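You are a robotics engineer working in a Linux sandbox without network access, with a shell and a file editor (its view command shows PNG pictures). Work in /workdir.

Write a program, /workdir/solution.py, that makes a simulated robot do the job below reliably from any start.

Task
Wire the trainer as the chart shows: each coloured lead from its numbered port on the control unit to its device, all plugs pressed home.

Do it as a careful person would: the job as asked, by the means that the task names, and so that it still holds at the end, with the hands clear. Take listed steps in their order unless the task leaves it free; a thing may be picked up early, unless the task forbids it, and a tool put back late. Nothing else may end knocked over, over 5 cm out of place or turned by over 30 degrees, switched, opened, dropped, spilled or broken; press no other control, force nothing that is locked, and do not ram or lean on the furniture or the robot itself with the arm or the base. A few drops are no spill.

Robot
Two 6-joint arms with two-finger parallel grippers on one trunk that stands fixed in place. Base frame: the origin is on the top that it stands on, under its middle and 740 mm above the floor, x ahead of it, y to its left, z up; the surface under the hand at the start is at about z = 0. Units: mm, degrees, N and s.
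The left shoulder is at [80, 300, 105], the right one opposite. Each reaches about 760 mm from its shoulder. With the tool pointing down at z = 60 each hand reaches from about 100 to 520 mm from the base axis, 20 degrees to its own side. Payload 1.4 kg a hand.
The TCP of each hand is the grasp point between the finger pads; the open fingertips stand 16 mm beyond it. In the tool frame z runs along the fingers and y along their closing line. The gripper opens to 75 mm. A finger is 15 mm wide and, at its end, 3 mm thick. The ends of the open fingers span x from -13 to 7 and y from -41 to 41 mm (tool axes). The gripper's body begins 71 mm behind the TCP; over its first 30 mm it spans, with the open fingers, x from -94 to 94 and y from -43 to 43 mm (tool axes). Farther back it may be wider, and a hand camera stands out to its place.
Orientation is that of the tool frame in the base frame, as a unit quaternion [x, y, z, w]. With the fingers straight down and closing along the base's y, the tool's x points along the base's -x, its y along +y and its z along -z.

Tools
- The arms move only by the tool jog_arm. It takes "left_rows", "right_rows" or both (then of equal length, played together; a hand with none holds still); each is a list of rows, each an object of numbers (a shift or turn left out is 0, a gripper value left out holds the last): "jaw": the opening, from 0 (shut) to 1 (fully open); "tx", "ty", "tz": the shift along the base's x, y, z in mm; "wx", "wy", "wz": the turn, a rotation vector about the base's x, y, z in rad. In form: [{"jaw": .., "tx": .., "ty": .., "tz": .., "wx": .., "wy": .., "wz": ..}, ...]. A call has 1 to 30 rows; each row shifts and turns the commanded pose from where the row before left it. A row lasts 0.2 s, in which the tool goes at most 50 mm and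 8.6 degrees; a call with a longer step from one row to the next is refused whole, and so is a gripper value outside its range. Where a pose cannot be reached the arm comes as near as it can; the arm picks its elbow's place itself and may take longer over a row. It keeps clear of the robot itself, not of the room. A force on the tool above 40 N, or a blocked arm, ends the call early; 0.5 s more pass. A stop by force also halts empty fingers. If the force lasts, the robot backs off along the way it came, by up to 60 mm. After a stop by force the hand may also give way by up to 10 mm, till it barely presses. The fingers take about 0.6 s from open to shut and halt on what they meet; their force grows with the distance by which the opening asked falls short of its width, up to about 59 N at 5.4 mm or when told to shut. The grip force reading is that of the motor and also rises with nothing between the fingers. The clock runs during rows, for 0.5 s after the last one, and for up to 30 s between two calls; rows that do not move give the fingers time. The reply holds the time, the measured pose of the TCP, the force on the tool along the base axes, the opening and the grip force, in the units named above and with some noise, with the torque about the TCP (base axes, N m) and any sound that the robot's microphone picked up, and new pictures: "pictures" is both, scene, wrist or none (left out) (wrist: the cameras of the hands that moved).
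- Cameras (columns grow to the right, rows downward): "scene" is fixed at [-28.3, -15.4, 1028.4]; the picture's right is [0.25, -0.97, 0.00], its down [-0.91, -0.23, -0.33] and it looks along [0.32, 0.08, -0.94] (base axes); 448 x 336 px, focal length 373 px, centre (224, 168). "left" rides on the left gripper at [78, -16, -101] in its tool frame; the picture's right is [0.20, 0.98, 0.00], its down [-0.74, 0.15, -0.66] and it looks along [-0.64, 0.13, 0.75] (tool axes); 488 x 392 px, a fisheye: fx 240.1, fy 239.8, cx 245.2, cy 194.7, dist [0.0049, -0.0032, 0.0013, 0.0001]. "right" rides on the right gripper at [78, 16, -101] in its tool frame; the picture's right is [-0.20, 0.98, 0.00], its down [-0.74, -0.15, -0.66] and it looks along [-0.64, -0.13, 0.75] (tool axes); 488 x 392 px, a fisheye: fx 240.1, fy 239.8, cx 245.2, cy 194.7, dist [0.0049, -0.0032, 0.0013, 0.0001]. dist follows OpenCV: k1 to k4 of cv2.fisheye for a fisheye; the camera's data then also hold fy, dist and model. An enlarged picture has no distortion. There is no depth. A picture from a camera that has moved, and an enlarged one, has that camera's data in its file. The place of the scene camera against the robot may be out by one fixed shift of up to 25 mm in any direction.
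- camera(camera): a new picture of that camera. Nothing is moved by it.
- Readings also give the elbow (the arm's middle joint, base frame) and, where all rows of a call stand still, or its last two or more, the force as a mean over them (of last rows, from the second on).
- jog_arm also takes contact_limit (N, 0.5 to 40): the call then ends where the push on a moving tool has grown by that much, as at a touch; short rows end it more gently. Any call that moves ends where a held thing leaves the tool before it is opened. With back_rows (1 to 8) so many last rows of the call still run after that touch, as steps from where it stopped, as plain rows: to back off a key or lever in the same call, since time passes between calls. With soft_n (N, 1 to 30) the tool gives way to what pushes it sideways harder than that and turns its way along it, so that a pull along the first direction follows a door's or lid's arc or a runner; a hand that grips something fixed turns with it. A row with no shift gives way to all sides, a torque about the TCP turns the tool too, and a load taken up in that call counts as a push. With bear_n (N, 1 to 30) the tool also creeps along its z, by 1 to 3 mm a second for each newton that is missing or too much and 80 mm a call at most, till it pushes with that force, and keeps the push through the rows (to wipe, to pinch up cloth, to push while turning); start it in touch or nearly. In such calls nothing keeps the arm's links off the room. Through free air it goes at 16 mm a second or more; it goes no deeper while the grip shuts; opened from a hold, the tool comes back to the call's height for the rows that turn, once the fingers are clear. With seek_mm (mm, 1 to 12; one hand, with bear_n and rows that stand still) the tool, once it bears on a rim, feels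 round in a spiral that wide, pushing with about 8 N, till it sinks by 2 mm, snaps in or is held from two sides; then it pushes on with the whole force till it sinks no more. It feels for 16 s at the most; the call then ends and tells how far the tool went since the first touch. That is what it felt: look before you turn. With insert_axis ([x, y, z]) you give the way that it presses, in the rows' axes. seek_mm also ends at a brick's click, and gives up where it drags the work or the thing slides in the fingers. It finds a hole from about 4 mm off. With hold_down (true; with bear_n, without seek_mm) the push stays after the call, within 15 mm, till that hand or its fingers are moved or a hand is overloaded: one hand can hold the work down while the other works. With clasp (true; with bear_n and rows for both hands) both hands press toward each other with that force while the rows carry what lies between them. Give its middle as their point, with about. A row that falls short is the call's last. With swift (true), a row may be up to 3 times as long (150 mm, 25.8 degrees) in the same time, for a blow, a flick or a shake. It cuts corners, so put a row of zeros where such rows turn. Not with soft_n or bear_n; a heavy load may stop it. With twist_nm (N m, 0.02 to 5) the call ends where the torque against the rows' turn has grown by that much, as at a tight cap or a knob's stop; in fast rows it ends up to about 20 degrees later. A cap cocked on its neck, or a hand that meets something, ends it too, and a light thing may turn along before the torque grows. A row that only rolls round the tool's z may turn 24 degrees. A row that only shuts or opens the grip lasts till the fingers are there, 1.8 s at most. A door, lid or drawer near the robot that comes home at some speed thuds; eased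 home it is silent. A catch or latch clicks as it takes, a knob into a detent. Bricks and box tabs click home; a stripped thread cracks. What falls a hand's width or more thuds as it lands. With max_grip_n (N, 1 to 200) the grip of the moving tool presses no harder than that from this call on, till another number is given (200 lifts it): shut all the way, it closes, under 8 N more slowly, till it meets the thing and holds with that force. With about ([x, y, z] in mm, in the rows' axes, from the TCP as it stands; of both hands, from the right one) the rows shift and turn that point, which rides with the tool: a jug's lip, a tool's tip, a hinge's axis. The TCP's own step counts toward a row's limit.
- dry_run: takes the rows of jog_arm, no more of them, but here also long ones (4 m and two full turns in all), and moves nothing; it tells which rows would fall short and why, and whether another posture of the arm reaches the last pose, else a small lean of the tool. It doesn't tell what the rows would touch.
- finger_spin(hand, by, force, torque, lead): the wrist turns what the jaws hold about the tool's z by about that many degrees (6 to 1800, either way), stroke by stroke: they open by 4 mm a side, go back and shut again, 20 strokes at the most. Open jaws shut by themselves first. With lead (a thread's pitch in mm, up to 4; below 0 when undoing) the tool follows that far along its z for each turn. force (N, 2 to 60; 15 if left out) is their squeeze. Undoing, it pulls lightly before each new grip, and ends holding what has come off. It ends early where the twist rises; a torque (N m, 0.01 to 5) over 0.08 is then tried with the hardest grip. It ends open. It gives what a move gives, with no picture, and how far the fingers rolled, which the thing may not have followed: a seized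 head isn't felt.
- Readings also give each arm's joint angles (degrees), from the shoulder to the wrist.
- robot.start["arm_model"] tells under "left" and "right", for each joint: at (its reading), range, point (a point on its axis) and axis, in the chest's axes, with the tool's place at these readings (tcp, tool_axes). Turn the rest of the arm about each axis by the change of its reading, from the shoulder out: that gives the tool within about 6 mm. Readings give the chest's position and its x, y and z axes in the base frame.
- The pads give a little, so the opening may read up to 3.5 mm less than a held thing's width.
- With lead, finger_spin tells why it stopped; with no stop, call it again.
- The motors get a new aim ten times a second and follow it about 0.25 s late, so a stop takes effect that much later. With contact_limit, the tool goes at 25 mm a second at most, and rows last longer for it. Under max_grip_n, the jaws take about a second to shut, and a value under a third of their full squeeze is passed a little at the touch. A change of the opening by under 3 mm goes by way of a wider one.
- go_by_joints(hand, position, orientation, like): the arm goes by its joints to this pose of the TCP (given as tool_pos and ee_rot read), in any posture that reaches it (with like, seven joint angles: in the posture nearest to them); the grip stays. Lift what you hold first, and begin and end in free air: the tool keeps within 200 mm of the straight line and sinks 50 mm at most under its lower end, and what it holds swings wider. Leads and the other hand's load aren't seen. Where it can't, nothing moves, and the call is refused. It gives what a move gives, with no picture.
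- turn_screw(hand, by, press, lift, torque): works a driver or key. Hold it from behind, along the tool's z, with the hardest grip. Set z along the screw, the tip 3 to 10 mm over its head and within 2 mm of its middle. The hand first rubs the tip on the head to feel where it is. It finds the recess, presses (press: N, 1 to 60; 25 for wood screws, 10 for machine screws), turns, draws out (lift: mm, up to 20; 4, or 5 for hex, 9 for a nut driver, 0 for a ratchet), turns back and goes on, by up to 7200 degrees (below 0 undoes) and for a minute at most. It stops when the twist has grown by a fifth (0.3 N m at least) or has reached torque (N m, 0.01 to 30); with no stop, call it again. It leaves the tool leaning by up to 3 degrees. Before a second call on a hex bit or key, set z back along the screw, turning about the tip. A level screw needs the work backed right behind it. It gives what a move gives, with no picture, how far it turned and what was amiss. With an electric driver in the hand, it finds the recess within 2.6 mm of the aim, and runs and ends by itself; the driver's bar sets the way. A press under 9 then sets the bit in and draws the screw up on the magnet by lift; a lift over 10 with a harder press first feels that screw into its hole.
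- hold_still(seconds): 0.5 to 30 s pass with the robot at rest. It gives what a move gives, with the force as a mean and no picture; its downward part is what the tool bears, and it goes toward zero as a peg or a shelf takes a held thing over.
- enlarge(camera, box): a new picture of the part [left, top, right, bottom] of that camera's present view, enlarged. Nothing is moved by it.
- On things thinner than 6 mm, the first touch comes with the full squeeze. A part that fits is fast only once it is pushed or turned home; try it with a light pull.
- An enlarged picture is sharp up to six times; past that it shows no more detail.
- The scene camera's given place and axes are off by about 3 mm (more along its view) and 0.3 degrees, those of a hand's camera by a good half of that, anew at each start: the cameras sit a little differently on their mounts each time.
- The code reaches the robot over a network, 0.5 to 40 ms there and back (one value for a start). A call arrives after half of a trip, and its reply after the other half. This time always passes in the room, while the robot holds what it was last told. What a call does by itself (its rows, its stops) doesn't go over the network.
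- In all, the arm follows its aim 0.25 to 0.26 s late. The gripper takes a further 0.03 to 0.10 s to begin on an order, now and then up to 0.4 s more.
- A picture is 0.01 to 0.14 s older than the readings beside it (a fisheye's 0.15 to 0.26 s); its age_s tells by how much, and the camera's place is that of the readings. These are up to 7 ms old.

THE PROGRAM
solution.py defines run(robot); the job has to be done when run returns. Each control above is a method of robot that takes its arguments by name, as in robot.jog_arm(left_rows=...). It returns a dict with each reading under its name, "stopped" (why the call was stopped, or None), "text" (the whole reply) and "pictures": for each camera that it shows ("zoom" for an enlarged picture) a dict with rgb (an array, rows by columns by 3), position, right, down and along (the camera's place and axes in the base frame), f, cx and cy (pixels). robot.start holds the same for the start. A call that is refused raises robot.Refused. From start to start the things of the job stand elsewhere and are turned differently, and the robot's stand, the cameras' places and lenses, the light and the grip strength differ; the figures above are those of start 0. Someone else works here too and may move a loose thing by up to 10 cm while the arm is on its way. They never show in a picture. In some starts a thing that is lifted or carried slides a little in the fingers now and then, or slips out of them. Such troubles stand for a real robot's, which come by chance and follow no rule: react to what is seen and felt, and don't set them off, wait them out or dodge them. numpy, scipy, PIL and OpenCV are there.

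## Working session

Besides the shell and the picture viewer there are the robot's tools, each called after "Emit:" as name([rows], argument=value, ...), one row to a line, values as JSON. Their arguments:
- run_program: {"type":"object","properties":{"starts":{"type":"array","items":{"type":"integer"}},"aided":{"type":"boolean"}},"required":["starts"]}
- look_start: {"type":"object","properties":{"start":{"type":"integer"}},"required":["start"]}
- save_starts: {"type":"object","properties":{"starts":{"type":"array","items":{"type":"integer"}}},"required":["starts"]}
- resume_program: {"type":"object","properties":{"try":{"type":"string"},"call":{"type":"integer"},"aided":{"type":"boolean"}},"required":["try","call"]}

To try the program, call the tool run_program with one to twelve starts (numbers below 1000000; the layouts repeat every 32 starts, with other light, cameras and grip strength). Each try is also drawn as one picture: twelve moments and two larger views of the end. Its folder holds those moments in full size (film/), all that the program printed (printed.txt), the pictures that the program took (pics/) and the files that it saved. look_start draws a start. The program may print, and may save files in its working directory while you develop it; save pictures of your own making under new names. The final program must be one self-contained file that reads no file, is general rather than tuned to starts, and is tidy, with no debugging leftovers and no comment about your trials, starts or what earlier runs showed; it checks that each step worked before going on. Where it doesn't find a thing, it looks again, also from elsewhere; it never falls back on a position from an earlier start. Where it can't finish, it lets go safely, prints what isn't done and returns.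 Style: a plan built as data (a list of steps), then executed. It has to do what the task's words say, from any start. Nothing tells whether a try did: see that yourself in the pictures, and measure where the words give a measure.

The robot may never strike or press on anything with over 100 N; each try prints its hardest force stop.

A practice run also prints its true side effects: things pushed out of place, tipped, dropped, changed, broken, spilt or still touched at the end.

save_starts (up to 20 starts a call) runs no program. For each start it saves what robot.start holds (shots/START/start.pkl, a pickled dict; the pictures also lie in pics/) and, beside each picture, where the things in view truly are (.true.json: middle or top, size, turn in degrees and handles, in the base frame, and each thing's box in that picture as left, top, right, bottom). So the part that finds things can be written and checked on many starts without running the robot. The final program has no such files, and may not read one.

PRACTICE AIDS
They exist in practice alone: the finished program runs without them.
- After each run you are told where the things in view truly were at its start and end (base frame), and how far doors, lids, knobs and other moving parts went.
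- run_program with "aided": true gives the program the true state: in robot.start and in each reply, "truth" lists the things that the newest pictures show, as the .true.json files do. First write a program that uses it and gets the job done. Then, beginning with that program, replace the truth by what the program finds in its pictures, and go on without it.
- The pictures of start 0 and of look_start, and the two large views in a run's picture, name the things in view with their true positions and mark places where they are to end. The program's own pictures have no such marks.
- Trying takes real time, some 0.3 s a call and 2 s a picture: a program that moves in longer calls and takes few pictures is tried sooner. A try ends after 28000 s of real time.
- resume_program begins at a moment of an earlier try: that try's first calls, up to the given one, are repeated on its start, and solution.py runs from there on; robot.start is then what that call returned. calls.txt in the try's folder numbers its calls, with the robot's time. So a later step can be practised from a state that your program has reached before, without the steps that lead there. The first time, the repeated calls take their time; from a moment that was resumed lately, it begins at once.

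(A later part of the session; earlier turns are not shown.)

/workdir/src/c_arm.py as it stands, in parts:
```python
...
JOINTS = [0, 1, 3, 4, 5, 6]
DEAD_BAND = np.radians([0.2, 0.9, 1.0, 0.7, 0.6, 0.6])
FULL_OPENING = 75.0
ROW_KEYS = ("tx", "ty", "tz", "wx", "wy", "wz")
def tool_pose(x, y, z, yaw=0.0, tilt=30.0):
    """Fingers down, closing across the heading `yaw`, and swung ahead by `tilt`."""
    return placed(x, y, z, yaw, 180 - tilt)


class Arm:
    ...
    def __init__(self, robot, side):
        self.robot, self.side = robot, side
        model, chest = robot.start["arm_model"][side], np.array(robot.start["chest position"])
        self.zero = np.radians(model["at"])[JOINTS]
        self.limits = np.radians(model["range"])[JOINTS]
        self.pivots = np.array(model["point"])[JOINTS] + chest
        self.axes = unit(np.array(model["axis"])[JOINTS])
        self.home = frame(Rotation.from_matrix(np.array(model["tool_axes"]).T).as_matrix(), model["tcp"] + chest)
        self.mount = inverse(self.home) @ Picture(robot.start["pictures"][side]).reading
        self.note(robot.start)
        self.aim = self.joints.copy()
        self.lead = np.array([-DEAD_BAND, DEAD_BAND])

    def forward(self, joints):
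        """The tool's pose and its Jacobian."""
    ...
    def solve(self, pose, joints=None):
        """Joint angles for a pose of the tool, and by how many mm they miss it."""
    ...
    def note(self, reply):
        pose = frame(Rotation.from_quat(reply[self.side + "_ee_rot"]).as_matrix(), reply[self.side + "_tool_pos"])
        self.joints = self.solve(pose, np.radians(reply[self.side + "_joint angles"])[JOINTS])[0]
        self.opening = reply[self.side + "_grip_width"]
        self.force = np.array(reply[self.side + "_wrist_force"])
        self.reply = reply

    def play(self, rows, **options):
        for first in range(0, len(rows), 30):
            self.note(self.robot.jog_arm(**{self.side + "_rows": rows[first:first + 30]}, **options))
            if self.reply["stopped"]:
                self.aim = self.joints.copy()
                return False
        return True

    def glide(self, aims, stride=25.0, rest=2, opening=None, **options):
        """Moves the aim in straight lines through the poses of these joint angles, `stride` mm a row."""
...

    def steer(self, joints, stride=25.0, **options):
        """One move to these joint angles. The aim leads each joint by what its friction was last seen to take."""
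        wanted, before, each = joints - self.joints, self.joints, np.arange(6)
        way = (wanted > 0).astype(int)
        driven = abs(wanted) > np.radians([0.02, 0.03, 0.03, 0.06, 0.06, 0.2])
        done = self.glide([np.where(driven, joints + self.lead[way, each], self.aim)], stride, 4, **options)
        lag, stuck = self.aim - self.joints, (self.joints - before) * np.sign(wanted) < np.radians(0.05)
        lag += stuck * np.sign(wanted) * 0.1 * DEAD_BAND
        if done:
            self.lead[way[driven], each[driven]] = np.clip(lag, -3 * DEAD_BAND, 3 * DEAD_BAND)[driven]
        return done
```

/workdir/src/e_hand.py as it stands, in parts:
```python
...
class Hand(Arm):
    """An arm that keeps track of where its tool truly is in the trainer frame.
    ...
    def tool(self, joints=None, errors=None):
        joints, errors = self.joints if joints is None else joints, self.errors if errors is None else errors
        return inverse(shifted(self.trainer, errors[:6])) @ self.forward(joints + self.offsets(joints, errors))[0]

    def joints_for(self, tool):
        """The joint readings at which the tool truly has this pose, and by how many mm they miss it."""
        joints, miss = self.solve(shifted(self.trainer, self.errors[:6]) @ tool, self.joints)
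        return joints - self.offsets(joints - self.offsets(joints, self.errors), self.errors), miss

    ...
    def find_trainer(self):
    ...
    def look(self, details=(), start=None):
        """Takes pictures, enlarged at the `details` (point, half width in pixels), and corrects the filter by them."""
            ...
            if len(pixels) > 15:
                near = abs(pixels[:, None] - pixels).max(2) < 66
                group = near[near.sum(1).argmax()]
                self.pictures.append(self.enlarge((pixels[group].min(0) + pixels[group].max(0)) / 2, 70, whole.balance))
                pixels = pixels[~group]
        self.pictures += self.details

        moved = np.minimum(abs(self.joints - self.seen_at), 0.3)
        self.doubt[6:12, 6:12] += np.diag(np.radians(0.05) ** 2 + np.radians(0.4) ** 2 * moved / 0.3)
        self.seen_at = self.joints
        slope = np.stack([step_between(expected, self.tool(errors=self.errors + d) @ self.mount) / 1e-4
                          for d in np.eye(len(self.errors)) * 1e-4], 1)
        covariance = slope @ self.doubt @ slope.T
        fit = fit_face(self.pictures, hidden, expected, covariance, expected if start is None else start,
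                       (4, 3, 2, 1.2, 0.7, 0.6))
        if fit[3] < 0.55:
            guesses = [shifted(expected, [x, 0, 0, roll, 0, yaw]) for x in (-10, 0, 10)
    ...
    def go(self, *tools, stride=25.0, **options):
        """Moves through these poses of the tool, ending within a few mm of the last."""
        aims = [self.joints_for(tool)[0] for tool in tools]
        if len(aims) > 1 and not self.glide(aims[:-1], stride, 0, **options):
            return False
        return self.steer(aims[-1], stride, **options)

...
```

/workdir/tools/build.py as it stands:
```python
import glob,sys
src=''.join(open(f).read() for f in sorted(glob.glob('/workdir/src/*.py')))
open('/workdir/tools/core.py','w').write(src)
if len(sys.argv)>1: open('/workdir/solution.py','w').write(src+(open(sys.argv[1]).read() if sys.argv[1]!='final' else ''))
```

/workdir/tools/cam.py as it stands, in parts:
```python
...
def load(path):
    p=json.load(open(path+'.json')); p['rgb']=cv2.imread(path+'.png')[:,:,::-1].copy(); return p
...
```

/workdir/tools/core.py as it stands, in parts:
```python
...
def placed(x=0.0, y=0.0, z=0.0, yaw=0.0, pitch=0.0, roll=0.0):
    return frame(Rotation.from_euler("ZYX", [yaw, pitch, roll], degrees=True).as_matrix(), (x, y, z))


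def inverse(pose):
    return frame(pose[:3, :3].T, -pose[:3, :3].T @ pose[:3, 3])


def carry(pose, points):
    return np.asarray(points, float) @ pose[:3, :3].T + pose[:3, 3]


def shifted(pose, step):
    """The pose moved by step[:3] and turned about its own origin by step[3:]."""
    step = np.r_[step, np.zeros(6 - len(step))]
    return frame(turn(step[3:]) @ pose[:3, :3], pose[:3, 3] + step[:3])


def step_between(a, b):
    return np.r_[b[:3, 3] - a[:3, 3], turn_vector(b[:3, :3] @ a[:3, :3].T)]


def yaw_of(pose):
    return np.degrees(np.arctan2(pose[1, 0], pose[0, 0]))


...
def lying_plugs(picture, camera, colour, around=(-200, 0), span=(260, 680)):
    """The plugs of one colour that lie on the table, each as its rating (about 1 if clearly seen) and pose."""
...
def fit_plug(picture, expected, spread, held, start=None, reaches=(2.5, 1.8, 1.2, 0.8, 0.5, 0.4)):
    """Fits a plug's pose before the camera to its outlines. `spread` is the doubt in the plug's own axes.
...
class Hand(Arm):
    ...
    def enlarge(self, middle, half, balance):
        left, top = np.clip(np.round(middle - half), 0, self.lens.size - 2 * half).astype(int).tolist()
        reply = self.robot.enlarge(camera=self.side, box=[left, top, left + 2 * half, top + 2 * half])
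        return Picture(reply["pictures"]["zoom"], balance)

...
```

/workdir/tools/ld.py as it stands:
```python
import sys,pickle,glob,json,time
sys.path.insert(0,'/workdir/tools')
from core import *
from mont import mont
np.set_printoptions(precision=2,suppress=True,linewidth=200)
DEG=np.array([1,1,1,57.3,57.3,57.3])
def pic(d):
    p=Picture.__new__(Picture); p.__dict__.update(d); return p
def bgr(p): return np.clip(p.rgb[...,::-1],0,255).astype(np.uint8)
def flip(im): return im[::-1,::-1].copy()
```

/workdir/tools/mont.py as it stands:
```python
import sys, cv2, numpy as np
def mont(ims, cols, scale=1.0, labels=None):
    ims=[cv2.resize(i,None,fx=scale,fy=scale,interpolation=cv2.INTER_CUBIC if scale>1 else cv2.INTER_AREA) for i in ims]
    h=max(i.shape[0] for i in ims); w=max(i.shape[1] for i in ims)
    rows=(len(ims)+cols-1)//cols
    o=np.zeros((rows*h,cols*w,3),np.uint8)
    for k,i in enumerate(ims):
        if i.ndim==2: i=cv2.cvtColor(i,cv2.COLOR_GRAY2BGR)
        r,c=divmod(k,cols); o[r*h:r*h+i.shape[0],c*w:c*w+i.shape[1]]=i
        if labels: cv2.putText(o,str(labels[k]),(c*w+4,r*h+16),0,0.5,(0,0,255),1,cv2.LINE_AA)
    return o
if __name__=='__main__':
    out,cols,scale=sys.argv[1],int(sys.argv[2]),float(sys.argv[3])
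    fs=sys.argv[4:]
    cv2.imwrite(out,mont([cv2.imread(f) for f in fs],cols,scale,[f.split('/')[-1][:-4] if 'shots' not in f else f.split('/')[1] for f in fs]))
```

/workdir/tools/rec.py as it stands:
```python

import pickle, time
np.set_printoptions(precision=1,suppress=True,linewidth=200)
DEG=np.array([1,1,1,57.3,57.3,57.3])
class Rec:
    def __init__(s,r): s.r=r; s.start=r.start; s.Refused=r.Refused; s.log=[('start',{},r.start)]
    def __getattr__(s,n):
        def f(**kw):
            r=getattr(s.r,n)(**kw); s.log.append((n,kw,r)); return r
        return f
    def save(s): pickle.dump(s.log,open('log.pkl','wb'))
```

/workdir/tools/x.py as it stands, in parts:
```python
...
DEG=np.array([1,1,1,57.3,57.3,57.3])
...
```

```bash
cd /workdir
python3 - <<'E'
s=open('src/c_arm.py').read()
s=s.replace('''DEAD_BAND = np.radians([0.2, 0.9, 1.0, 0.7, 0.6, 0.6])
''','''DEAD_BAND = np.radians([0.45, 1.15, 1.0, 0.8, 0.8, 0.7])
PLAY = np.radians([0.18, 0.1, 0.1, 0.09, 0.1, 0.06])
STIFFNESS = 1000 * np.array([80, 80, 80, 10, 10, 10.0])
''')
s=s.replace('''        self.note(robot.start)
''','''        self.joints = self.zero
        self.note(robot.start)
''')
s=s.replace('''        self.joints = self.solve(pose, np.radians(reply[self.side + "_joint angles"])[JOINTS])[0]
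''','''        self.motors = self.solve(pose, np.radians(reply[self.side + "_joint angles"])[JOINTS])[0]
        self.joints = np.clip(self.joints, self.motors - PLAY, self.motors + PLAY)
''').replace("self.aim = self.joints.copy()","self.aim = self.motors")
i=s.index("    def steer(")
s=s[:i]+'''    def led(self, joints, since):
        """The aim that brings the joints from `since` to these angles against their friction."""
        share = np.clip((joints - since) / np.radians(0.4) + 0.5, 0, 1)
        return joints + self.lead[0] + share * (self.lead[1] - self.lead[0])

    def steer(self, joints, stride=25.0, **options):
        """One move to these joint angles. Learns from it by how much the aim has to lead each joint."""
        before = self.joints
        if not self.glide([self.led(joints, before)], stride, 2, **options):
            return False
        lag = np.clip(self.aim - self.joints, -2.5 * DEAD_BAND, 2.5 * DEAD_BAND)
        for way, sign in enumerate((-1, 1)):
            self.lead[way] += 0.35 * (lag - self.lead[way]) * (sign * (self.joints - before) > np.radians(0.7))
        return True
'''
open('src/c_arm.py','w').write(s)
s=open('src/e_hand.py').read()
s=s.replace("np.radians(0.05) ** 2 + np.radians(0.4) ** 2","np.radians(0.08) ** 2 + np.radians(0.4) ** 2")
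open('src/e_hand.py','w').write(s)
E
cat tools/rec.py > tools/x.py; cat >> tools/x.py <<'E'
np.set_printoptions(precision=2)
def tr(rep,c):
    return [(t['centre'],t['yaw'],t['tilt']) for t in rep.get('truth',[]) if t['name']==c+' plug']
def run(robot):
    D=[]
    a=Hand(robot,'left'); a.glide([a.solve(tool_pose(270,150,220,0,20))[0]],rest=4,opening=40)
    a.find_trainer()
    c='red'
    T=max([T for r,T in lying_plugs(a.pictures[0],a.tool()@a.mount,c) if r>.7],key=lambda T:T[1,3])
    def refine(T):
        a.look([(T[:3,3],42)]); cam=a.tool()@a.mount
        r,T=max(lying_plugs(a.details[0],cam,c,T[:2,3],(75,75)),key=lambda e:e[0])
        P,sh=fit_plug(a.details[0],inverse(cam)@T,[3,3,1,1,1,6],False); T=cam@P
        return placed(*T[:2,3],7.5,yaw_of(T))
    T=refine(T)
    G=lambda T,z:T@tool_pose(-7.5,0,z-7.5)
    a.go(G(T,55),opening=34); T=refine(T)
    a.go(G(T,19.5),stride=10); print('down',step_between(G(T,19.5),a.tool())*DEG)
    a.play([{'jaw':0.0},{'tx':0.0}])
    held=inverse(a.tool())@T; held=placed(held[0,3],0,held[2,3],0,-150)
    def see(n):
        nonlocal held
        b=carry(a.tool()@held,[25,0,0])
        a.look([((a.tool()@held)[:3,3],42)])
        P,sh=fit_plug(a.details[0],inverse(a.mount)@held,[3,1.5,3,1.5,6,1.5],True); held=a.mount@P
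        W=a.tool()@held; e=carry(W,[25,0,0])-[0,69,34]
        print(n,'tip',e,'surprise',e+[0,69,34]-b,'ypr',Rotation.from_matrix(W[:3,:3]).as_euler('ZYX',degrees=True),'held',held[:3,3],round(sh,2))
        return e
    a.go(G(T,60),stride=12); see('up')
    S=lambda gap,o=0:placed(*(np.array([-25-gap,69,34])+o))@inverse(held)
    o=np.zeros(3)
    for k in range(6):
        a.go(S(16,o),stride=12); 
        if k==0: see('pre')
        a.go(S(2,o),stride=6); e=see('near')+[2,0,0]
        if np.linalg.norm(e[1:])<.9: break
        o-=e*.7
    q_in=a.joints_for(S(-3,o))[0]; base=a.led(q_in,a.joints)
    for F in (0,1,2,4,6,8,10,13,16,20):
        pose,J=a.forward(q_in); P=pose@held; f=P[:3,0]*F; w=np.r_[f,np.cross(carry(P,[25,0,0])-pose[:3,3],f)]
        a.glide([base+J.T@w/STIFFNESS],stride=8,rest=2); txt=[l for l in a.reply['text'].split('\n') if 'sound' in l or 'click' in l or 'hear' in l]
        a.note(robot.hold_still(seconds=1.0)); Fm=np.array(a.reply['left_mean force']); M=np.array(a.reply['left_moment'])
        J=a.forward(a.motors)[1]; tau=-J.T@np.r_[Fm,M*1000]/1000
        print('F',F,Fm,M,'tau',tau,'err',np.degrees(a.aim-a.motors),txt,a.reply['stopped']); see('  push')
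    print(tr(a.reply,c))
    a.glide([a.joints],stride=10); see('relax')
    a.play([{'jaw':0.4},{'tx':0.0}]); a.go(shifted(a.tool(),[-5,0,40])); a.look()
E
python3 tools/build.py tools/x.py
```

```text
(no output)
```

Emit:
run_program(starts=[0], aided=true)

```text
start 0: the program ran to its end; ended at 92 s after 131 calls; force stops 0; side effects: none; picture: runs/016_start0/film.png
truly, at the start (base frame, mm): red patch lead middle [268.0, 76.0, 5.0]; red plug middle [379.0, 145.0, 8.0], turned -76.0 degrees; red plug middle [385.0, 65.0, 8.0], turned -76.0 degrees; yellow patch lead middle [293.0, -268.0, 3.0]; yellow plug middle [386.0, -184.0, 8.0], turned -67.0 degrees; yellow plug middle [417.0, -258.0, 8.0], turned -66.0 degrees; blue patch lead middle [253.0, 217.0, 3.0]; blue plug middle [365.0, 271.0, 8.0], turned -83.0 degrees; blue plug middle [376.0, 192.0, 8.0], turned -83.0 degrees; green patch lead middle [265.0, -31.0, 4.0]; green plug middle [384.0, -62.0, 8.0], turned -123.0 degrees; green plug middle [343.0, -131.0, 8.0], turned -126.0 degrees; yellow block middle [405.0, -465.0, 13.0], turned -69.0 degrees; red block middle [305.0, -475.0, 13.0], turned -99.0 degrees; upper arm link middle [392.0, -627.0, 162.0], turned to 0.0 degrees (shut 0.0, open 90.0); arm turret middle [392.0, -627.0, 61.0], turned to -0.0 degrees (shut -30.0, open 90.0)
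truly, at the end (base frame, mm): red patch lead middle [293.0, 75.0, 13.0]; red plug middle [425.0, 114.0, 34.0], turned -90.0 degrees; red plug middle [390.0, 66.0, 8.0], turned -71.0 degrees; yellow patch lead middle [293.0, -268.0, 3.0]; yellow plug middle [386.0, -184.0, 8.0], turned -67.0 degrees; yellow plug middle [417.0, -258.0, 8.0], turned -66.0 degrees; blue patch lead middle [253.0, 217.0, 3.0]; blue plug middle [365.0, 271.0, 8.0], turned -83.0 degrees; blue plug middle [376.0, 192.0, 8.0], turned -83.0 degrees; green patch lead middle [268.0, -26.0, 4.0]; green plug middle [384.0, -62.0, 8.0], turned -125.0 degrees; green plug middle [343.0, -131.0, 8.0], turned -126.0 degrees; yellow block middle [405.0, -465.0, 13.0], turned -69.0 degrees; wiring chart middle [635.0, 16.0, 188.0], turned -91.0 degrees; red block middle [305.0, -475.0, 13.0], turned -99.0 degrees; upper arm link middle [392.0, -627.0, 162.0], turned to 0.0 degrees (shut 0.0, open 90.0)
truly, parts that move: upper arm link turns from 0 (shut) to 90 (open) degrees: 0 at the start, 0 to 0 on the way, 0 at the end; arm turret turns from -30 (shut) to 90 (open) degrees: -0 at the start, -0 to -0 on the way, -0 at the end
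r [-0.29  0.29 -0.19] held [-1.33 -0.89 13.16] 0.9
F 1 [-2.31  0.52 -0.62] [ 0.    0.02 -0.01] tau [-0.27 -0.37 -0.91 -0.58  0.13  0.03] err [-0.62  1.05 -1.45 -0.69  0.19 -0.55] [] None
  push tip [ 1.05  0.08 -0.24] surprise [ 0.46 -0.03  0.38] ypr [-0.27  0.27 -0.17] held [-1.34 -0.88 13.19] 0.9
F 2 [-2.61  0.43 -1.25] [-0.02  0.01 -0.03] tau [-0.38 -0.6  -1.16 -0.66  0.2   0.03] err [-0.67  0.94 -1.52 -1.95  0.69 -0.48] [] None
  push tip [ 1.28  0.08 -0.2 ] surprise [-0.64 -0.11 -0.39] ypr [-0.27  0.35 -0.16] held [-1.29 -0.89 13.12] 0.93
F 4 [-5.55  0.95 -0.82] [-0.04  0.01  0.  ] tau [-0.73 -0.57 -1.86 -1.24  0.34  0.01] err [-0.78  0.56 -1.58 -4.3   1.59 -0.53] [] None
  push tip [ 2.34  0.04 -0.01] surprise [-0.89 -0.26  0.05] ypr [-0.22  0.38 -0.11] held [-1.08 -0.92 12.75] 0.92
F 6 [-6.4   1.1  -1.16] [0.01 0.05 0.02] tau [-0.82 -0.81 -2.28 -1.52  0.36  0.03] err [-0.95  0.33 -1.77 -6.82  2.46 -0.41] [] None
  push tip [ 2.43 -0.21  0.04] surprise [-0.97 -0.51 -0.38] ypr [-0.38  0.58 -0.18] held [-0.77 -1.09 12.43] 0.93
F 8 [-7.43  0.65 -1.52] [-0.02  0.1   0.01] tau [-1.19 -1.   -2.62 -1.72  0.56  0.  ] err [-1.11  0.28 -2.31 -8.78  3.21 -0.32] [] None
  push tip [ 3.77  0.05 -0.02] surprise [-0.12 -0.43 -0.54] ypr [-0.13  0.27 -0.25] held [-1.1  -0.91 12.78] 0.9
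F 10 [-8.2   0.11 -1.92] [0.03 0.17 0.03] tau [-1.51 -1.26 -2.95 -1.92  0.69 -0.01] err [ -1.36   0.12  -2.56 -11.24   4.01  -0.36] [] None
  push tip [ 4.33  0.04 -0.01] surprise [ 0.06 -0.46 -0.35] ypr [-0.11  0.13 -0.4 ] held [-1.19 -0.89 12.88] 0.92
F 13 [-15.37   0.91  -1.13] [-0.01 -0.43  0.18] tau [-2.43 -0.75 -4.17 -2.8   0.77 -0.11] err [ -1.59  -0.05  -3.22 -14.54   5.34  -0.25] [] None
  push tip [ 4.98  0.13 -0.06] surprise [-0.7  -0.73 -0.46] ypr [ 0.02  0.09 -0.65] held [-1.24 -0.85 12.99] 0.92
F 16 [-17.17   0.26   0.08] [ 0.   -0.27  0.18] tau [-3.   -0.48 -4.28 -3.11  1.03 -0.14] err [ -1.88  -0.21  -3.77 -18.07   6.73  -0.22] [] None
  push tip [ 5.09  0.05 -0.22] surprise [-0.35 -0.66 -0.23] ypr [-0.05  0.18 -0.61] held [-1.29 -0.89 13.14] 0.93
F 20 [-0.08 -1.29 -0.93] [-0.01  0.    0.01] tau [-0.47 -0.32 -0.11  0.06  0.22 -0.07] err [-0.03  0.04 -0.09  0.05 -0.01 -0.02] [] None
  push tip [ 4.95  0.08 -0.05] surprise [1.52 0.82 1.02] ypr [ 0.1   0.2  -0.63] held [-1.22 -0.87 12.96] 0.92
[([425.0, 114.0, 34.0], -90.0, 90), ([390.0, 66.0, 8.0], -71.0, 90)]
relax tip [ 5.11  0.06 -0.2 ] surprise [ 0.29 -0.09  0.01] ypr [ 0.08  0.25 -0.66] held [-1.28 -0.89 13.14] 0.93
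```

```bash
cd /workdir; head -12 runs/016_start0/printed.txt; tail -45 runs/016_start0/calls.txt | cut -c1-260 | grep -v enlarge; ls runs/016_start0/pics | grep png | tail -12
```

```text
down [-0.82 -0.3  -1.42  0.04  0.21  0.02]
up tip [-42.33  36.69  15.08] surprise [ 0.35 -0.49 -0.14] ypr [14.25  0.3  -0.09] held [-1.4  -0.89 13.22] 0.89
pre tip [-17.14   0.3   -0.49] surprise [-0.43 -0.89  0.31] ypr [-0.01  0.34 -0.15] held [-1.43 -0.88 13.31] 0.89
near tip [-0.78 -1.12  0.32] surprise [ 0.04 -0.37  0.61] ypr [-0.17  0.05 -0.06] held [-1.23 -0.88 12.96] 0.88
near tip [-5.13  0.35 -1.84] surprise [-0.76  0.05  0.04] ypr [-0.3   0.   -0.51] held [-1.08 -0.95 12.7 ] 0.95
near tip [-1.03 -0.82  1.24] surprise [ 0.52 -0.05  0.04] ypr [-0.23  0.02  0.35] held [-1.25 -0.92 13.07] 0.92
near tip [-1.48  1.05 -0.76] surprise [ 0.49 -0.33  0.41] ypr [-0.09 -0.05 -0.6 ] held [-1.16 -0.92 12.85] 0.95
near tip [-0.18 -1.25  1.04] surprise [ 0.2  -0.14 -0.13] ypr [-0.16  0.21  0.02] held [-1.14 -0.96 12.91] 0.93
near tip [-2.54  0.07  0.94] surprise [ 0.59 -0.39  0.33] ypr [ 0.03 -0.37 -0.08] held [-1.22 -0.87 12.95] 0.86
F 0 [-1.88  0.71 -0.25] [ 0.01 -0.03  0.03] tau [-0.08 -0.18 -0.67 -0.45  0.01  0.01] err [-0.48  1.16 -1.24  0.38 -0.09 -0.5 ] [] None
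  push tip [ 0.65  0.08 -0.26] surprise [-0.22  0.08 -0.31] ypr [-0.29  0.29 -0.19] held [-1.33 -0.89 13.16] 0.9
F 1 [-2.31  0.52 -0.62] [ 0.    0.02 -0.01] tau [-0.27 -0.37 -0.91 -0.58  0.13  0.03] err [-0.62  1.05 -1.45 -0.69  0.19 -0.55] [] None
87 65.6 s hold_still
88 66.3 s jog_arm
92 67.9 s jog_arm
93 69.4 s hold_still
94 70.2 s jog_arm
98 71.7 s jog_arm
99 73.2 s hold_still
100 73.9 s jog_arm
104 75.7 s jog_arm
105 77.2 s hold_still
106 77.9 s jog_arm
110 79.7 s jog_arm
111 81.2 s hold_still
112 81.9 s jog_arm
116 84.4 s jog_arm
117 85.9 s hold_still
118 86.6 s jog_arm
122 88.0 s jog_arm
123 88.7 s jog_arm
127 90.1 s jog_arm
128 91.7 s jog_arm
129 92.4 s jog_arm
128_zoom.png
132_left.png
133_zoom.png
134_zoom.png
135_zoom.png
137_left.png
138_zoom.png
139_zoom.png
140_zoom.png
144_left.png
145_zoom.png
146_zoom.png
```

```bash
cd /workdir; python3 - <<'E'
import sys; sys.path.insert(0,'tools')
from ld import *
fs=['138_zoom','137_left','144_left']
cv2.imwrite('view/g.png',mont([flip(cv2.imread(f'runs/016_start0/pics/{f}.png')) for f in fs],3,1.2,fs))
E
```

```text
(no output)
```

View /workdir/view/g.png

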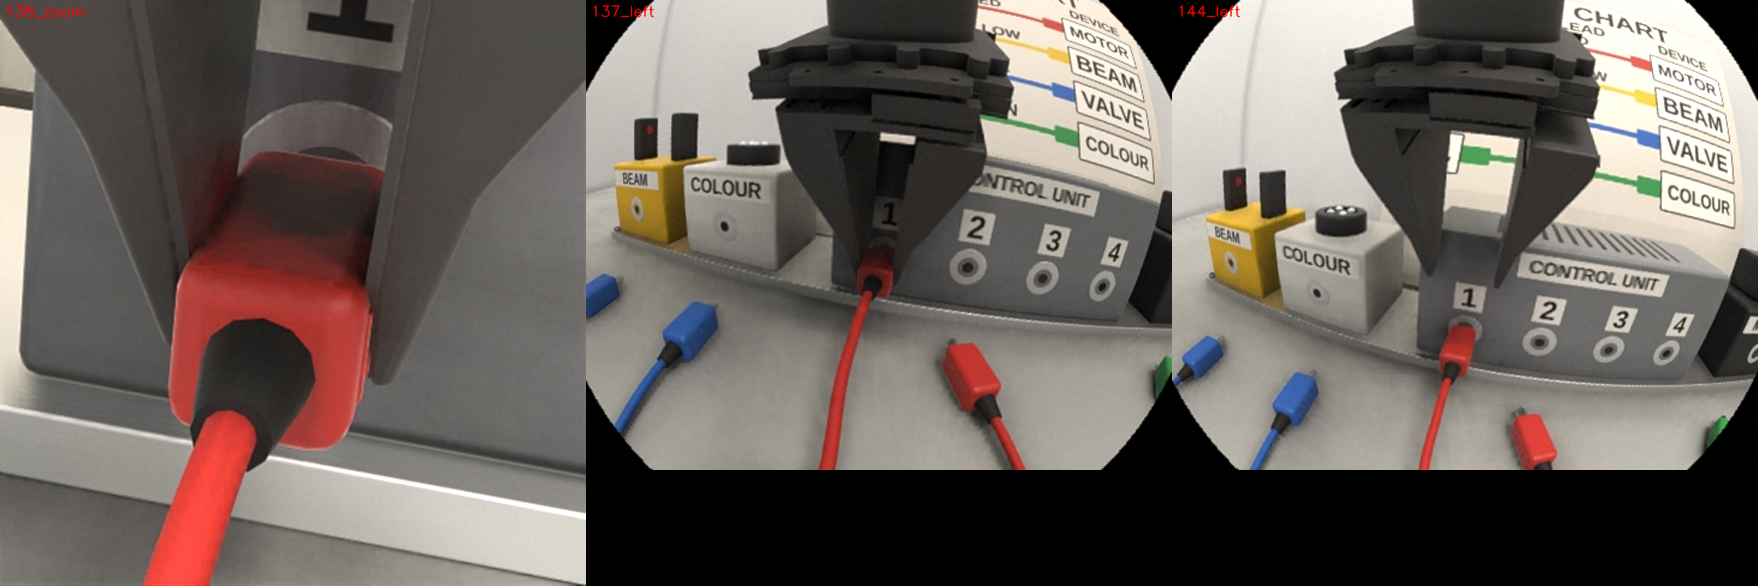

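```bash
cd /workdir; python3 - <<'E'
s=open('tools/x.py').read()
i=s.index("    o=np.zeros(3)")
s=s[:i]+'''    o=np.zeros(3)
    a.go(S(16,o),stride=12); see('pre')
    for k in range(6):
        a.go(S(16,o),stride=12); 
        a.go(S(2,o),stride=6); e=see('near')+[2,0,0]
        if np.linalg.norm(e[1:])<1.3: break
        o-=e*.4
    q_in=a.joints_for(S(-3,o))[0]; base=a.led(q_in,a.joints)
    seen=set(l.split(':')[0] for l in a.reply['text'].split('\\n'))
    for F in (0,4,8,12,15,17,19,21,24,27):
        pose,J=a.forward(q_in); P=pose@held; f=P[:3,0]*F; w=np.r_[f,np.cross(carry(P,[25,0,0])-pose[:3,3],f)]
        ok=a.glide([base+J.T@w/STIFFNESS],stride=8,rest=3); txt=[l for l in a.reply['text'].split('\\n') if l.split(':')[0] not in seen]
        print('F',F,a.force,'err',np.degrees(a.aim-a.motors),txt,a.reply['stopped']); e=see('  push')
        q_in=a.joints_for(S(-e[0]-1))[0]; base=a.led(q_in,q_in)
        if not ok: break
    print(tr(a.reply,c))
    a.glide([a.joints],stride=10); see('relax')
    a.play([{'jaw':0.4},{'tx':0.0}]); a.go(shifted(a.tool(),[-5,0,40]))
    a.go(tool_pose(-60,20,90,50,20)); a.look([([-8,69,34],42)])
    robot.enlarge(camera='scene',box=[180,90,255,165])
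'''
open('tools/x.py','w').write(s)
E
python3 tools/build.py tools/x.py
```

```text
(no output)
```

Emit:
run_program(starts=[0], aided=true)

```text
start 0: the program ran to its end; ended at 54 s after 74 calls; force stops 0; side effects: none; picture: runs/017_start0/film.png
truly, at the start (base frame, mm): red patch lead middle [268.0, 76.0, 5.0]; red plug middle [379.0, 145.0, 8.0], turned -76.0 degrees; red plug middle [385.0, 65.0, 8.0], turned -76.0 degrees; yellow patch lead middle [293.0, -268.0, 3.0]; yellow plug middle [386.0, -184.0, 8.0], turned -67.0 degrees; yellow plug middle [417.0, -258.0, 8.0], turned -66.0 degrees; blue patch lead middle [253.0, 217.0, 3.0]; blue plug middle [365.0, 271.0, 8.0], turned -83.0 degrees; blue plug middle [376.0, 192.0, 8.0], turned -83.0 degrees; green patch lead middle [265.0, -31.0, 4.0]; green plug middle [384.0, -62.0, 8.0], turned -123.0 degrees; green plug middle [343.0, -131.0, 8.0], turned -126.0 degrees; yellow block middle [405.0, -465.0, 13.0], turned -69.0 degrees; red block middle [305.0, -475.0, 13.0], turned -99.0 degrees; upper arm link middle [392.0, -627.0, 162.0], turned to 0.0 degrees (shut 0.0, open 90.0); arm turret middle [392.0, -627.0, 61.0], turned to -0.0 degrees (shut -30.0, open 90.0)
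truly, at the end (base frame, mm): red patch lead middle [292.0, 72.0, 5.0]; red plug middle [422.0, 111.0, 26.0], turned -83.0 degrees; red plug middle [389.0, 66.0, 8.0], turned -71.0 degrees; yellow patch lead middle [293.0, -268.0, 3.0]; yellow plug middle [386.0, -184.0, 8.0], turned -67.0 degrees; yellow plug middle [417.0, -258.0, 8.0], turned -66.0 degrees; blue patch lead middle [253.0, 217.0, 3.0]; blue plug middle [365.0, 271.0, 8.0], turned -83.0 degrees; blue plug middle [376.0, 192.0, 8.0], turned -83.0 degrees; green patch lead middle [268.0, -27.0, 4.0]; green plug middle [384.0, -62.0, 8.0], turned -123.0 degrees; green plug middle [343.0, -131.0, 8.0], turned -126.0 degrees; yellow block middle [405.0, -465.0, 13.0], turned -69.0 degrees; red block middle [305.0, -475.0, 13.0], turned -99.0 degrees; wiring chart middle [635.0, 16.0, 188.0], turned -91.0 degrees; upper arm link middle [392.0, -627.0, 162.0], turned to 0.0 degrees (shut 0.0, open 90.0)
truly, parts that move: upper arm link turns from 0 (shut) to 90 (open) degrees: 0 at the start, 0 to 0 on the way, 0 at the end; arm turret turns from -30 (shut) to 90 (open) degrees: -0 at the start, -0 to -0 on the way, -0 at the end
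down [-1.22  0.23 -1.26  0.2   0.16 -0.37]
up tip [-47.49  35.04  15.42] surprise [-0.98 -2.1   0.21] ypr [15.45 -0.35 -0.17] held [-0.57 -0.89 12.45] 0.93
pre tip [-15.02   1.97   0.59] surprise [1.76 1.35 1.63] ypr [-0.61  0.11 -0.17] held [-0.46 -0.87 12.25] 0.93
near tip [-2.42  0.48  0.23] surprise [-0.13  0.01  0.5 ] ypr [0.13 0.13 0.  ] held [-0.42 -0.83 12.21] 0.92
F 0 [-4.5  0.1  1.3] err [-0.45  1.51 -1.55 -0.9  -0.36 -0.6 ] [] None
  push tip [-0.22  0.44  0.17] surprise [ 0.39 -0.33 -0.09] ypr [-0.45  0.49  0.2 ] held [-0.49 -0.81 12.35] 0.89
F 4 [-4.7 -0.2  0.4] err [-0.29 -0.26 -0.52 -5.59  1.88  0.38] [] None
  push tip [-0.2   0.5   0.23] surprise [-0.44 -0.22 -0.31] ypr [-0.4   0.54  0.29] held [-0.47 -0.8  12.32] 0.89
F 8 [-8.2 -0.6  0.6] err [ -0.77  -0.43  -1.39 -10.31   3.44   0.3 ] [] None
  push tip [0.25 0.38 0.21] surprise [-0.9  -1.16 -0.47] ypr [-0.37  0.51  0.24] held [-0.47 -0.81 12.32] 0.92
F 12 [-12.2  -1.   -0.7] err [ -1.37  -0.71  -2.09 -15.29   5.11  -0.03] [] None
  push tip [0.36 0.38 0.25] surprise [-0.87 -1.14 -0.59] ypr [-0.1   0.51  0.23] held [-0.48 -0.81 12.34] 0.92
F 15 [-16.   -1.1  -1.8] err [ -1.83  -0.84  -2.84 -18.75   6.41  -0.22] [] None
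  push tip [0.8  0.29 0.21] surprise [-0.85 -0.59 -0.61] ypr [0.03 0.45 0.15] held [-0.45 -0.83 12.29] 0.93
F 17 [ 0.2 -1.4 -2.9] err [0. 0. 0. 0. 0. 0.] ['stops so far: 1', 'stopped in row 5 (left hand): the arm was blocked (hand on something outside); the commanded pose is now the measured one'] stopped in row 5 (left hand): the arm was blocked (hand on something outside); the commanded pose is now the measured one
  push tip [ 0.81  0.48 -0.02] surprise [1.24 0.72 0.31] ypr [0.23 0.76 0.18] held [-0.52 -0.85 12.48] 0.92
[([422.0, 114.0, 34.0], -91.0, 90), ([389.0, 66.0, 8.0], -71.0, 90)]
relax tip [1.   0.34 0.04] surprise [ 0.21 -0.11  0.06] ypr [0.11 0.72 0.04] held [-0.45 -0.83 12.29] 0.92
```

```bash
cd /workdir
cat tools/rec.py > tools/x.py; cat >> tools/x.py <<'E'
def run(robot):
    D=[]
    a=Hand(robot,'left'); a.glide([a.solve(tool_pose(270,150,220,0,20))[0]],rest=4,opening=60)
    a.find_trainer()
    def snap(T,pt):
        a.go(T); a.go(T); a.look([(pt,41)]); D.append((vars(a.details[0]),a.tool()@a.mount))
    snap(tool_pose(-50,120,60,80,0),[-48,103,7.5])
    snap(tool_pose(-50,100,30,80,25),[-48,103,7.5])
    a.go(tool_pose(-70,100,70,40,25))
    snap(tool_pose(-30,69,50,0,30),[0,69,34])
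    snap(tool_pose(-50,69,70,-45,30),[0,69,34])
    snap(tool_pose(-50,175,70,45,30),[0,175,34])
    snap(tool_pose(-50,280,70,0,30),[0,280,34])
    pickle.dump(D,open('v.pkl','wb'))
E
python3 tools/build.py tools/x.py
```

```text
(no output)
```

Emit:
run_program(starts=[0])

```text
start 0: the program ran to its end; ended at 43 s after 40 calls; force stops 0; side effects: none; picture: runs/018_start0/film.png
truly, at the start (base frame, mm): red patch lead middle [268.0, 76.0, 5.0]; red plug middle [379.0, 145.0, 8.0], turned -76.0 degrees; red plug middle [385.0, 65.0, 8.0], turned -76.0 degrees; yellow patch lead middle [293.0, -268.0, 3.0]; yellow plug middle [386.0, -184.0, 8.0], turned -67.0 degrees; yellow plug middle [417.0, -258.0, 8.0], turned -66.0 degrees; blue patch lead middle [253.0, 217.0, 3.0]; blue plug middle [365.0, 271.0, 8.0], turned -83.0 degrees; blue plug middle [376.0, 192.0, 8.0], turned -83.0 degrees; green patch lead middle [265.0, -31.0, 4.0]; green plug middle [384.0, -62.0, 8.0], turned -123.0 degrees; green plug middle [343.0, -131.0, 8.0], turned -126.0 degrees; yellow block middle [405.0, -465.0, 13.0], turned -69.0 degrees; red block middle [305.0, -475.0, 13.0], turned -99.0 degrees; upper arm link middle [392.0, -627.0, 162.0], turned to 0.0 degrees (shut 0.0, open 90.0); arm turret middle [392.0, -627.0, 61.0], turned to -0.0 degrees (shut -30.0, open 90.0)
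truly, at the end (base frame, mm): red patch lead middle [268.0, 76.0, 5.0]; red plug middle [379.0, 145.0, 8.0], turned -76.0 degrees; red plug middle [385.0, 65.0, 8.0], turned -76.0 degrees; yellow patch lead middle [293.0, -268.0, 3.0]; yellow plug middle [386.0, -184.0, 8.0], turned -67.0 degrees; yellow plug middle [417.0, -258.0, 8.0], turned -66.0 degrees; blue patch lead middle [253.0, 217.0, 3.0]; blue plug middle [365.0, 271.0, 8.0], turned -83.0 degrees; blue plug middle [376.0, 192.0, 8.0], turned -83.0 degrees; green patch lead middle [265.0, -31.0, 4.0]; green plug middle [384.0, -62.0, 8.0], turned -123.0 degrees; green plug middle [343.0, -131.0, 8.0], turned -126.0 degrees; yellow block middle [405.0, -465.0, 13.0], turned -69.0 degrees; red block middle [305.0, -475.0, 13.0], turned -99.0 degrees; upper arm link middle [392.0, -627.0, 162.0], turned to 0.0 degrees (shut 0.0, open 90.0); arm turret middle [392.0, -627.0, 61.0], turned to -0.0 degrees (shut -30.0, open 90.0)
truly, parts that move: upper arm link turns from 0 (shut) to 90 (open) degrees: 0 at the start, 0 to 0 on the way, 0 at the end; arm turret turns from -30 (shut) to 90 (open) degrees: -0 at the start, -0 to -0 on the way, -0 at the end
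```

```bash
cd /workdir; python3 - <<'E'
import sys; sys.path.insert(0,'tools')
from ld import *
D=pickle.load(open(sorted(glob.glob('runs/*/v.pkl'))[-1],'rb'))
cv2.imwrite('view/g.png',mont([flip(bgr(pic(d[0])))[94:394,94:394] for d in D],3,2))
E
```

```text
(no output)
```

View /workdir/view/g.png

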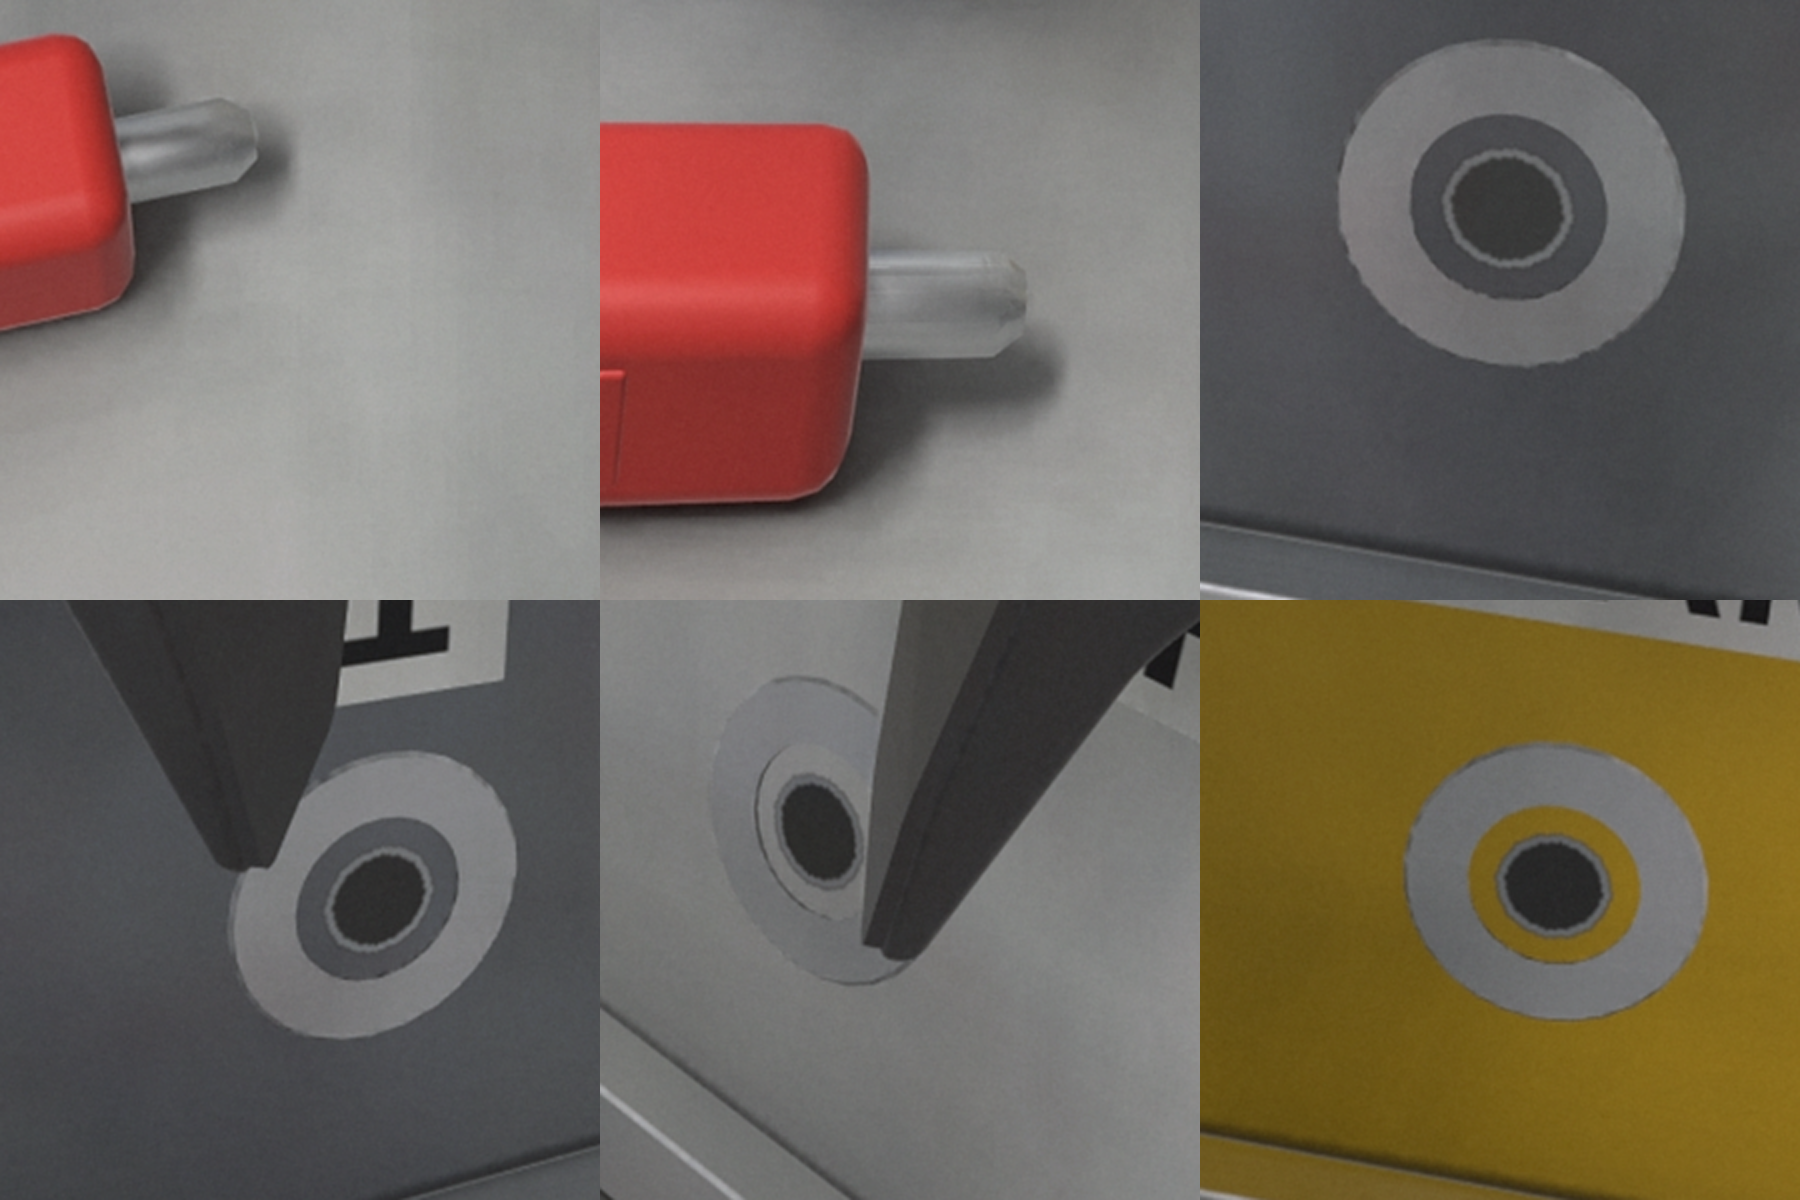

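```bash
cd /workdir; cat tools/rec.py > tools/x.py; cat >> tools/x.py <<'E'
np.set_printoptions(precision=2)
def run(robot):
    a=Hand(robot,'left'); a.glide([a.solve(tool_pose(270,150,220,0,20))[0]],rest=4,opening=15)
    a.find_trainer()
    b=Hand(robot,'right'); b.glide([b.solve(tool_pose(270,-150,220,0,20))[0]],rest=4,opening=75)
    b.find_trainer(); b.go(tool_pose(-40,-130,130,80,35)); b.look(); D=[]
    for y,tilt in ((69,30),(69,40),(69,20),(175,30),(280,30)):
        a.go(tool_pose(-45,y,70,0,tilt)); a.look(); a.go(tool_pose(-40,y,45,0,tilt)); a.look()
        for x in range(-32,0,3):
            a.glide([a.led(a.joints_for(tool_pose(x,y,45,0,tilt))[0],a.joints)],rest=2)
            if a.force[0]<-3.5: break
        M=[];F=[]
        for k in range(4):
            a.note(robot.hold_still(seconds=.5)); M.append(a.reply['left_moment']); F.append(a.force)
        a.look(); T=a.tool()
        print(y,tilt,x,T[:3,3],'tilt',np.degrees(np.arctan2(T[0,2],-T[2,2])).round(1),np.mean(F,0),np.mean(M,0))
        if y==69: b.look([([-10,69,80],60)]); D.append(vars(b.details[0]))
        a.go(tool_pose(-45,y,60,0,tilt))
    pickle.dump(D,open('v.pkl','wb'))
E
python3 tools/build.py tools/x.py
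```

```text
(no output)
```

Emit:
run_program(starts=[0])

```text
start 0: the program ran to its end; ended at 114 s after 126 calls; force stops 0; side effects: none; picture: runs/019_start0/film.png
truly, at the start (base frame, mm): red patch lead middle [268.0, 76.0, 5.0]; red plug middle [379.0, 145.0, 8.0], turned -76.0 degrees; red plug middle [385.0, 65.0, 8.0], turned -76.0 degrees; yellow patch lead middle [293.0, -268.0, 3.0]; yellow plug middle [386.0, -184.0, 8.0], turned -67.0 degrees; yellow plug middle [417.0, -258.0, 8.0], turned -66.0 degrees; blue patch lead middle [253.0, 217.0, 3.0]; blue plug middle [365.0, 271.0, 8.0], turned -83.0 degrees; blue plug middle [376.0, 192.0, 8.0], turned -83.0 degrees; green patch lead middle [265.0, -31.0, 4.0]; green plug middle [384.0, -62.0, 8.0], turned -123.0 degrees; green plug middle [343.0, -131.0, 8.0], turned -126.0 degrees; yellow block middle [405.0, -465.0, 13.0], turned -69.0 degrees; red block middle [305.0, -475.0, 13.0], turned -99.0 degrees; upper arm link middle [392.0, -627.0, 162.0], turned to 0.0 degrees (shut 0.0, open 90.0); arm turret middle [392.0, -627.0, 61.0], turned to -0.0 degrees (shut -30.0, open 90.0)
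truly, at the end (base frame, mm): red patch lead middle [268.0, 76.0, 5.0]; red plug middle [379.0, 145.0, 8.0], turned -76.0 degrees; red plug middle [385.0, 65.0, 8.0], turned -76.0 degrees; yellow patch lead middle [293.0, -268.0, 3.0]; yellow plug middle [386.0, -184.0, 8.0], turned -67.0 degrees; yellow plug middle [417.0, -258.0, 8.0], turned -66.0 degrees; blue patch lead middle [253.0, 217.0, 3.0]; blue plug middle [365.0, 271.0, 8.0], turned -83.0 degrees; blue plug middle [376.0, 192.0, 8.0], turned -83.0 degrees; green patch lead middle [265.0, -31.0, 4.0]; green plug middle [384.0, -62.0, 8.0], turned -123.0 degrees; green plug middle [343.0, -131.0, 8.0], turned -126.0 degrees; wiring chart middle [635.0, 16.0, 188.0], turned -91.0 degrees; yellow block middle [405.0, -465.0, 13.0], turned -69.0 degrees
truly, parts that move: upper arm link turns from 0 (shut) to 90 (open) degrees: 0 at the start, 0 to 0 on the way, 0 at the end; arm turret turns from -30 (shut) to 90 (open) degrees: -0 at the start, -0 to -0 on the way, -0 at the end
69 30 -23 [-29.1   69.4   44.74] tilt 28.7 [-4.    0.55  1.2 ] [ 0.04 -0.18  0.09]
69 40 -14 [-18.7   68.84  46.11] tilt 39.5 [-5.78  0.93  1.73] [ 0.03 -0.27  0.11]
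69 20 -32 [-41.67  69.53  45.44] tilt 17.9 [-4.    0.55 -0.08] [ 0.03 -0.15  0.04]
175 30 -17 [-22.95 174.12  46.36] tilt 29.0 [-4.58 -0.63  2.  ] [ 0.05 -0.17  0.04]
280 30 -20 [-22.68 280.9   44.96] tilt 29.5 [-3.12  0.42  0.78] [-0.   -0.1  -0.05]
```

```bash
cd /workdir; python3 - <<'E'
import sys; sys.path.insert(0,'tools')
from ld import *
D=pickle.load(open(sorted(glob.glob('runs/*/v.pkl'))[-1],'rb'))
cv2.imwrite('view/g.png',mont([flip(bgr(pic(d))) for d in D],3,1.2))
E
```

```text
(no output)
```

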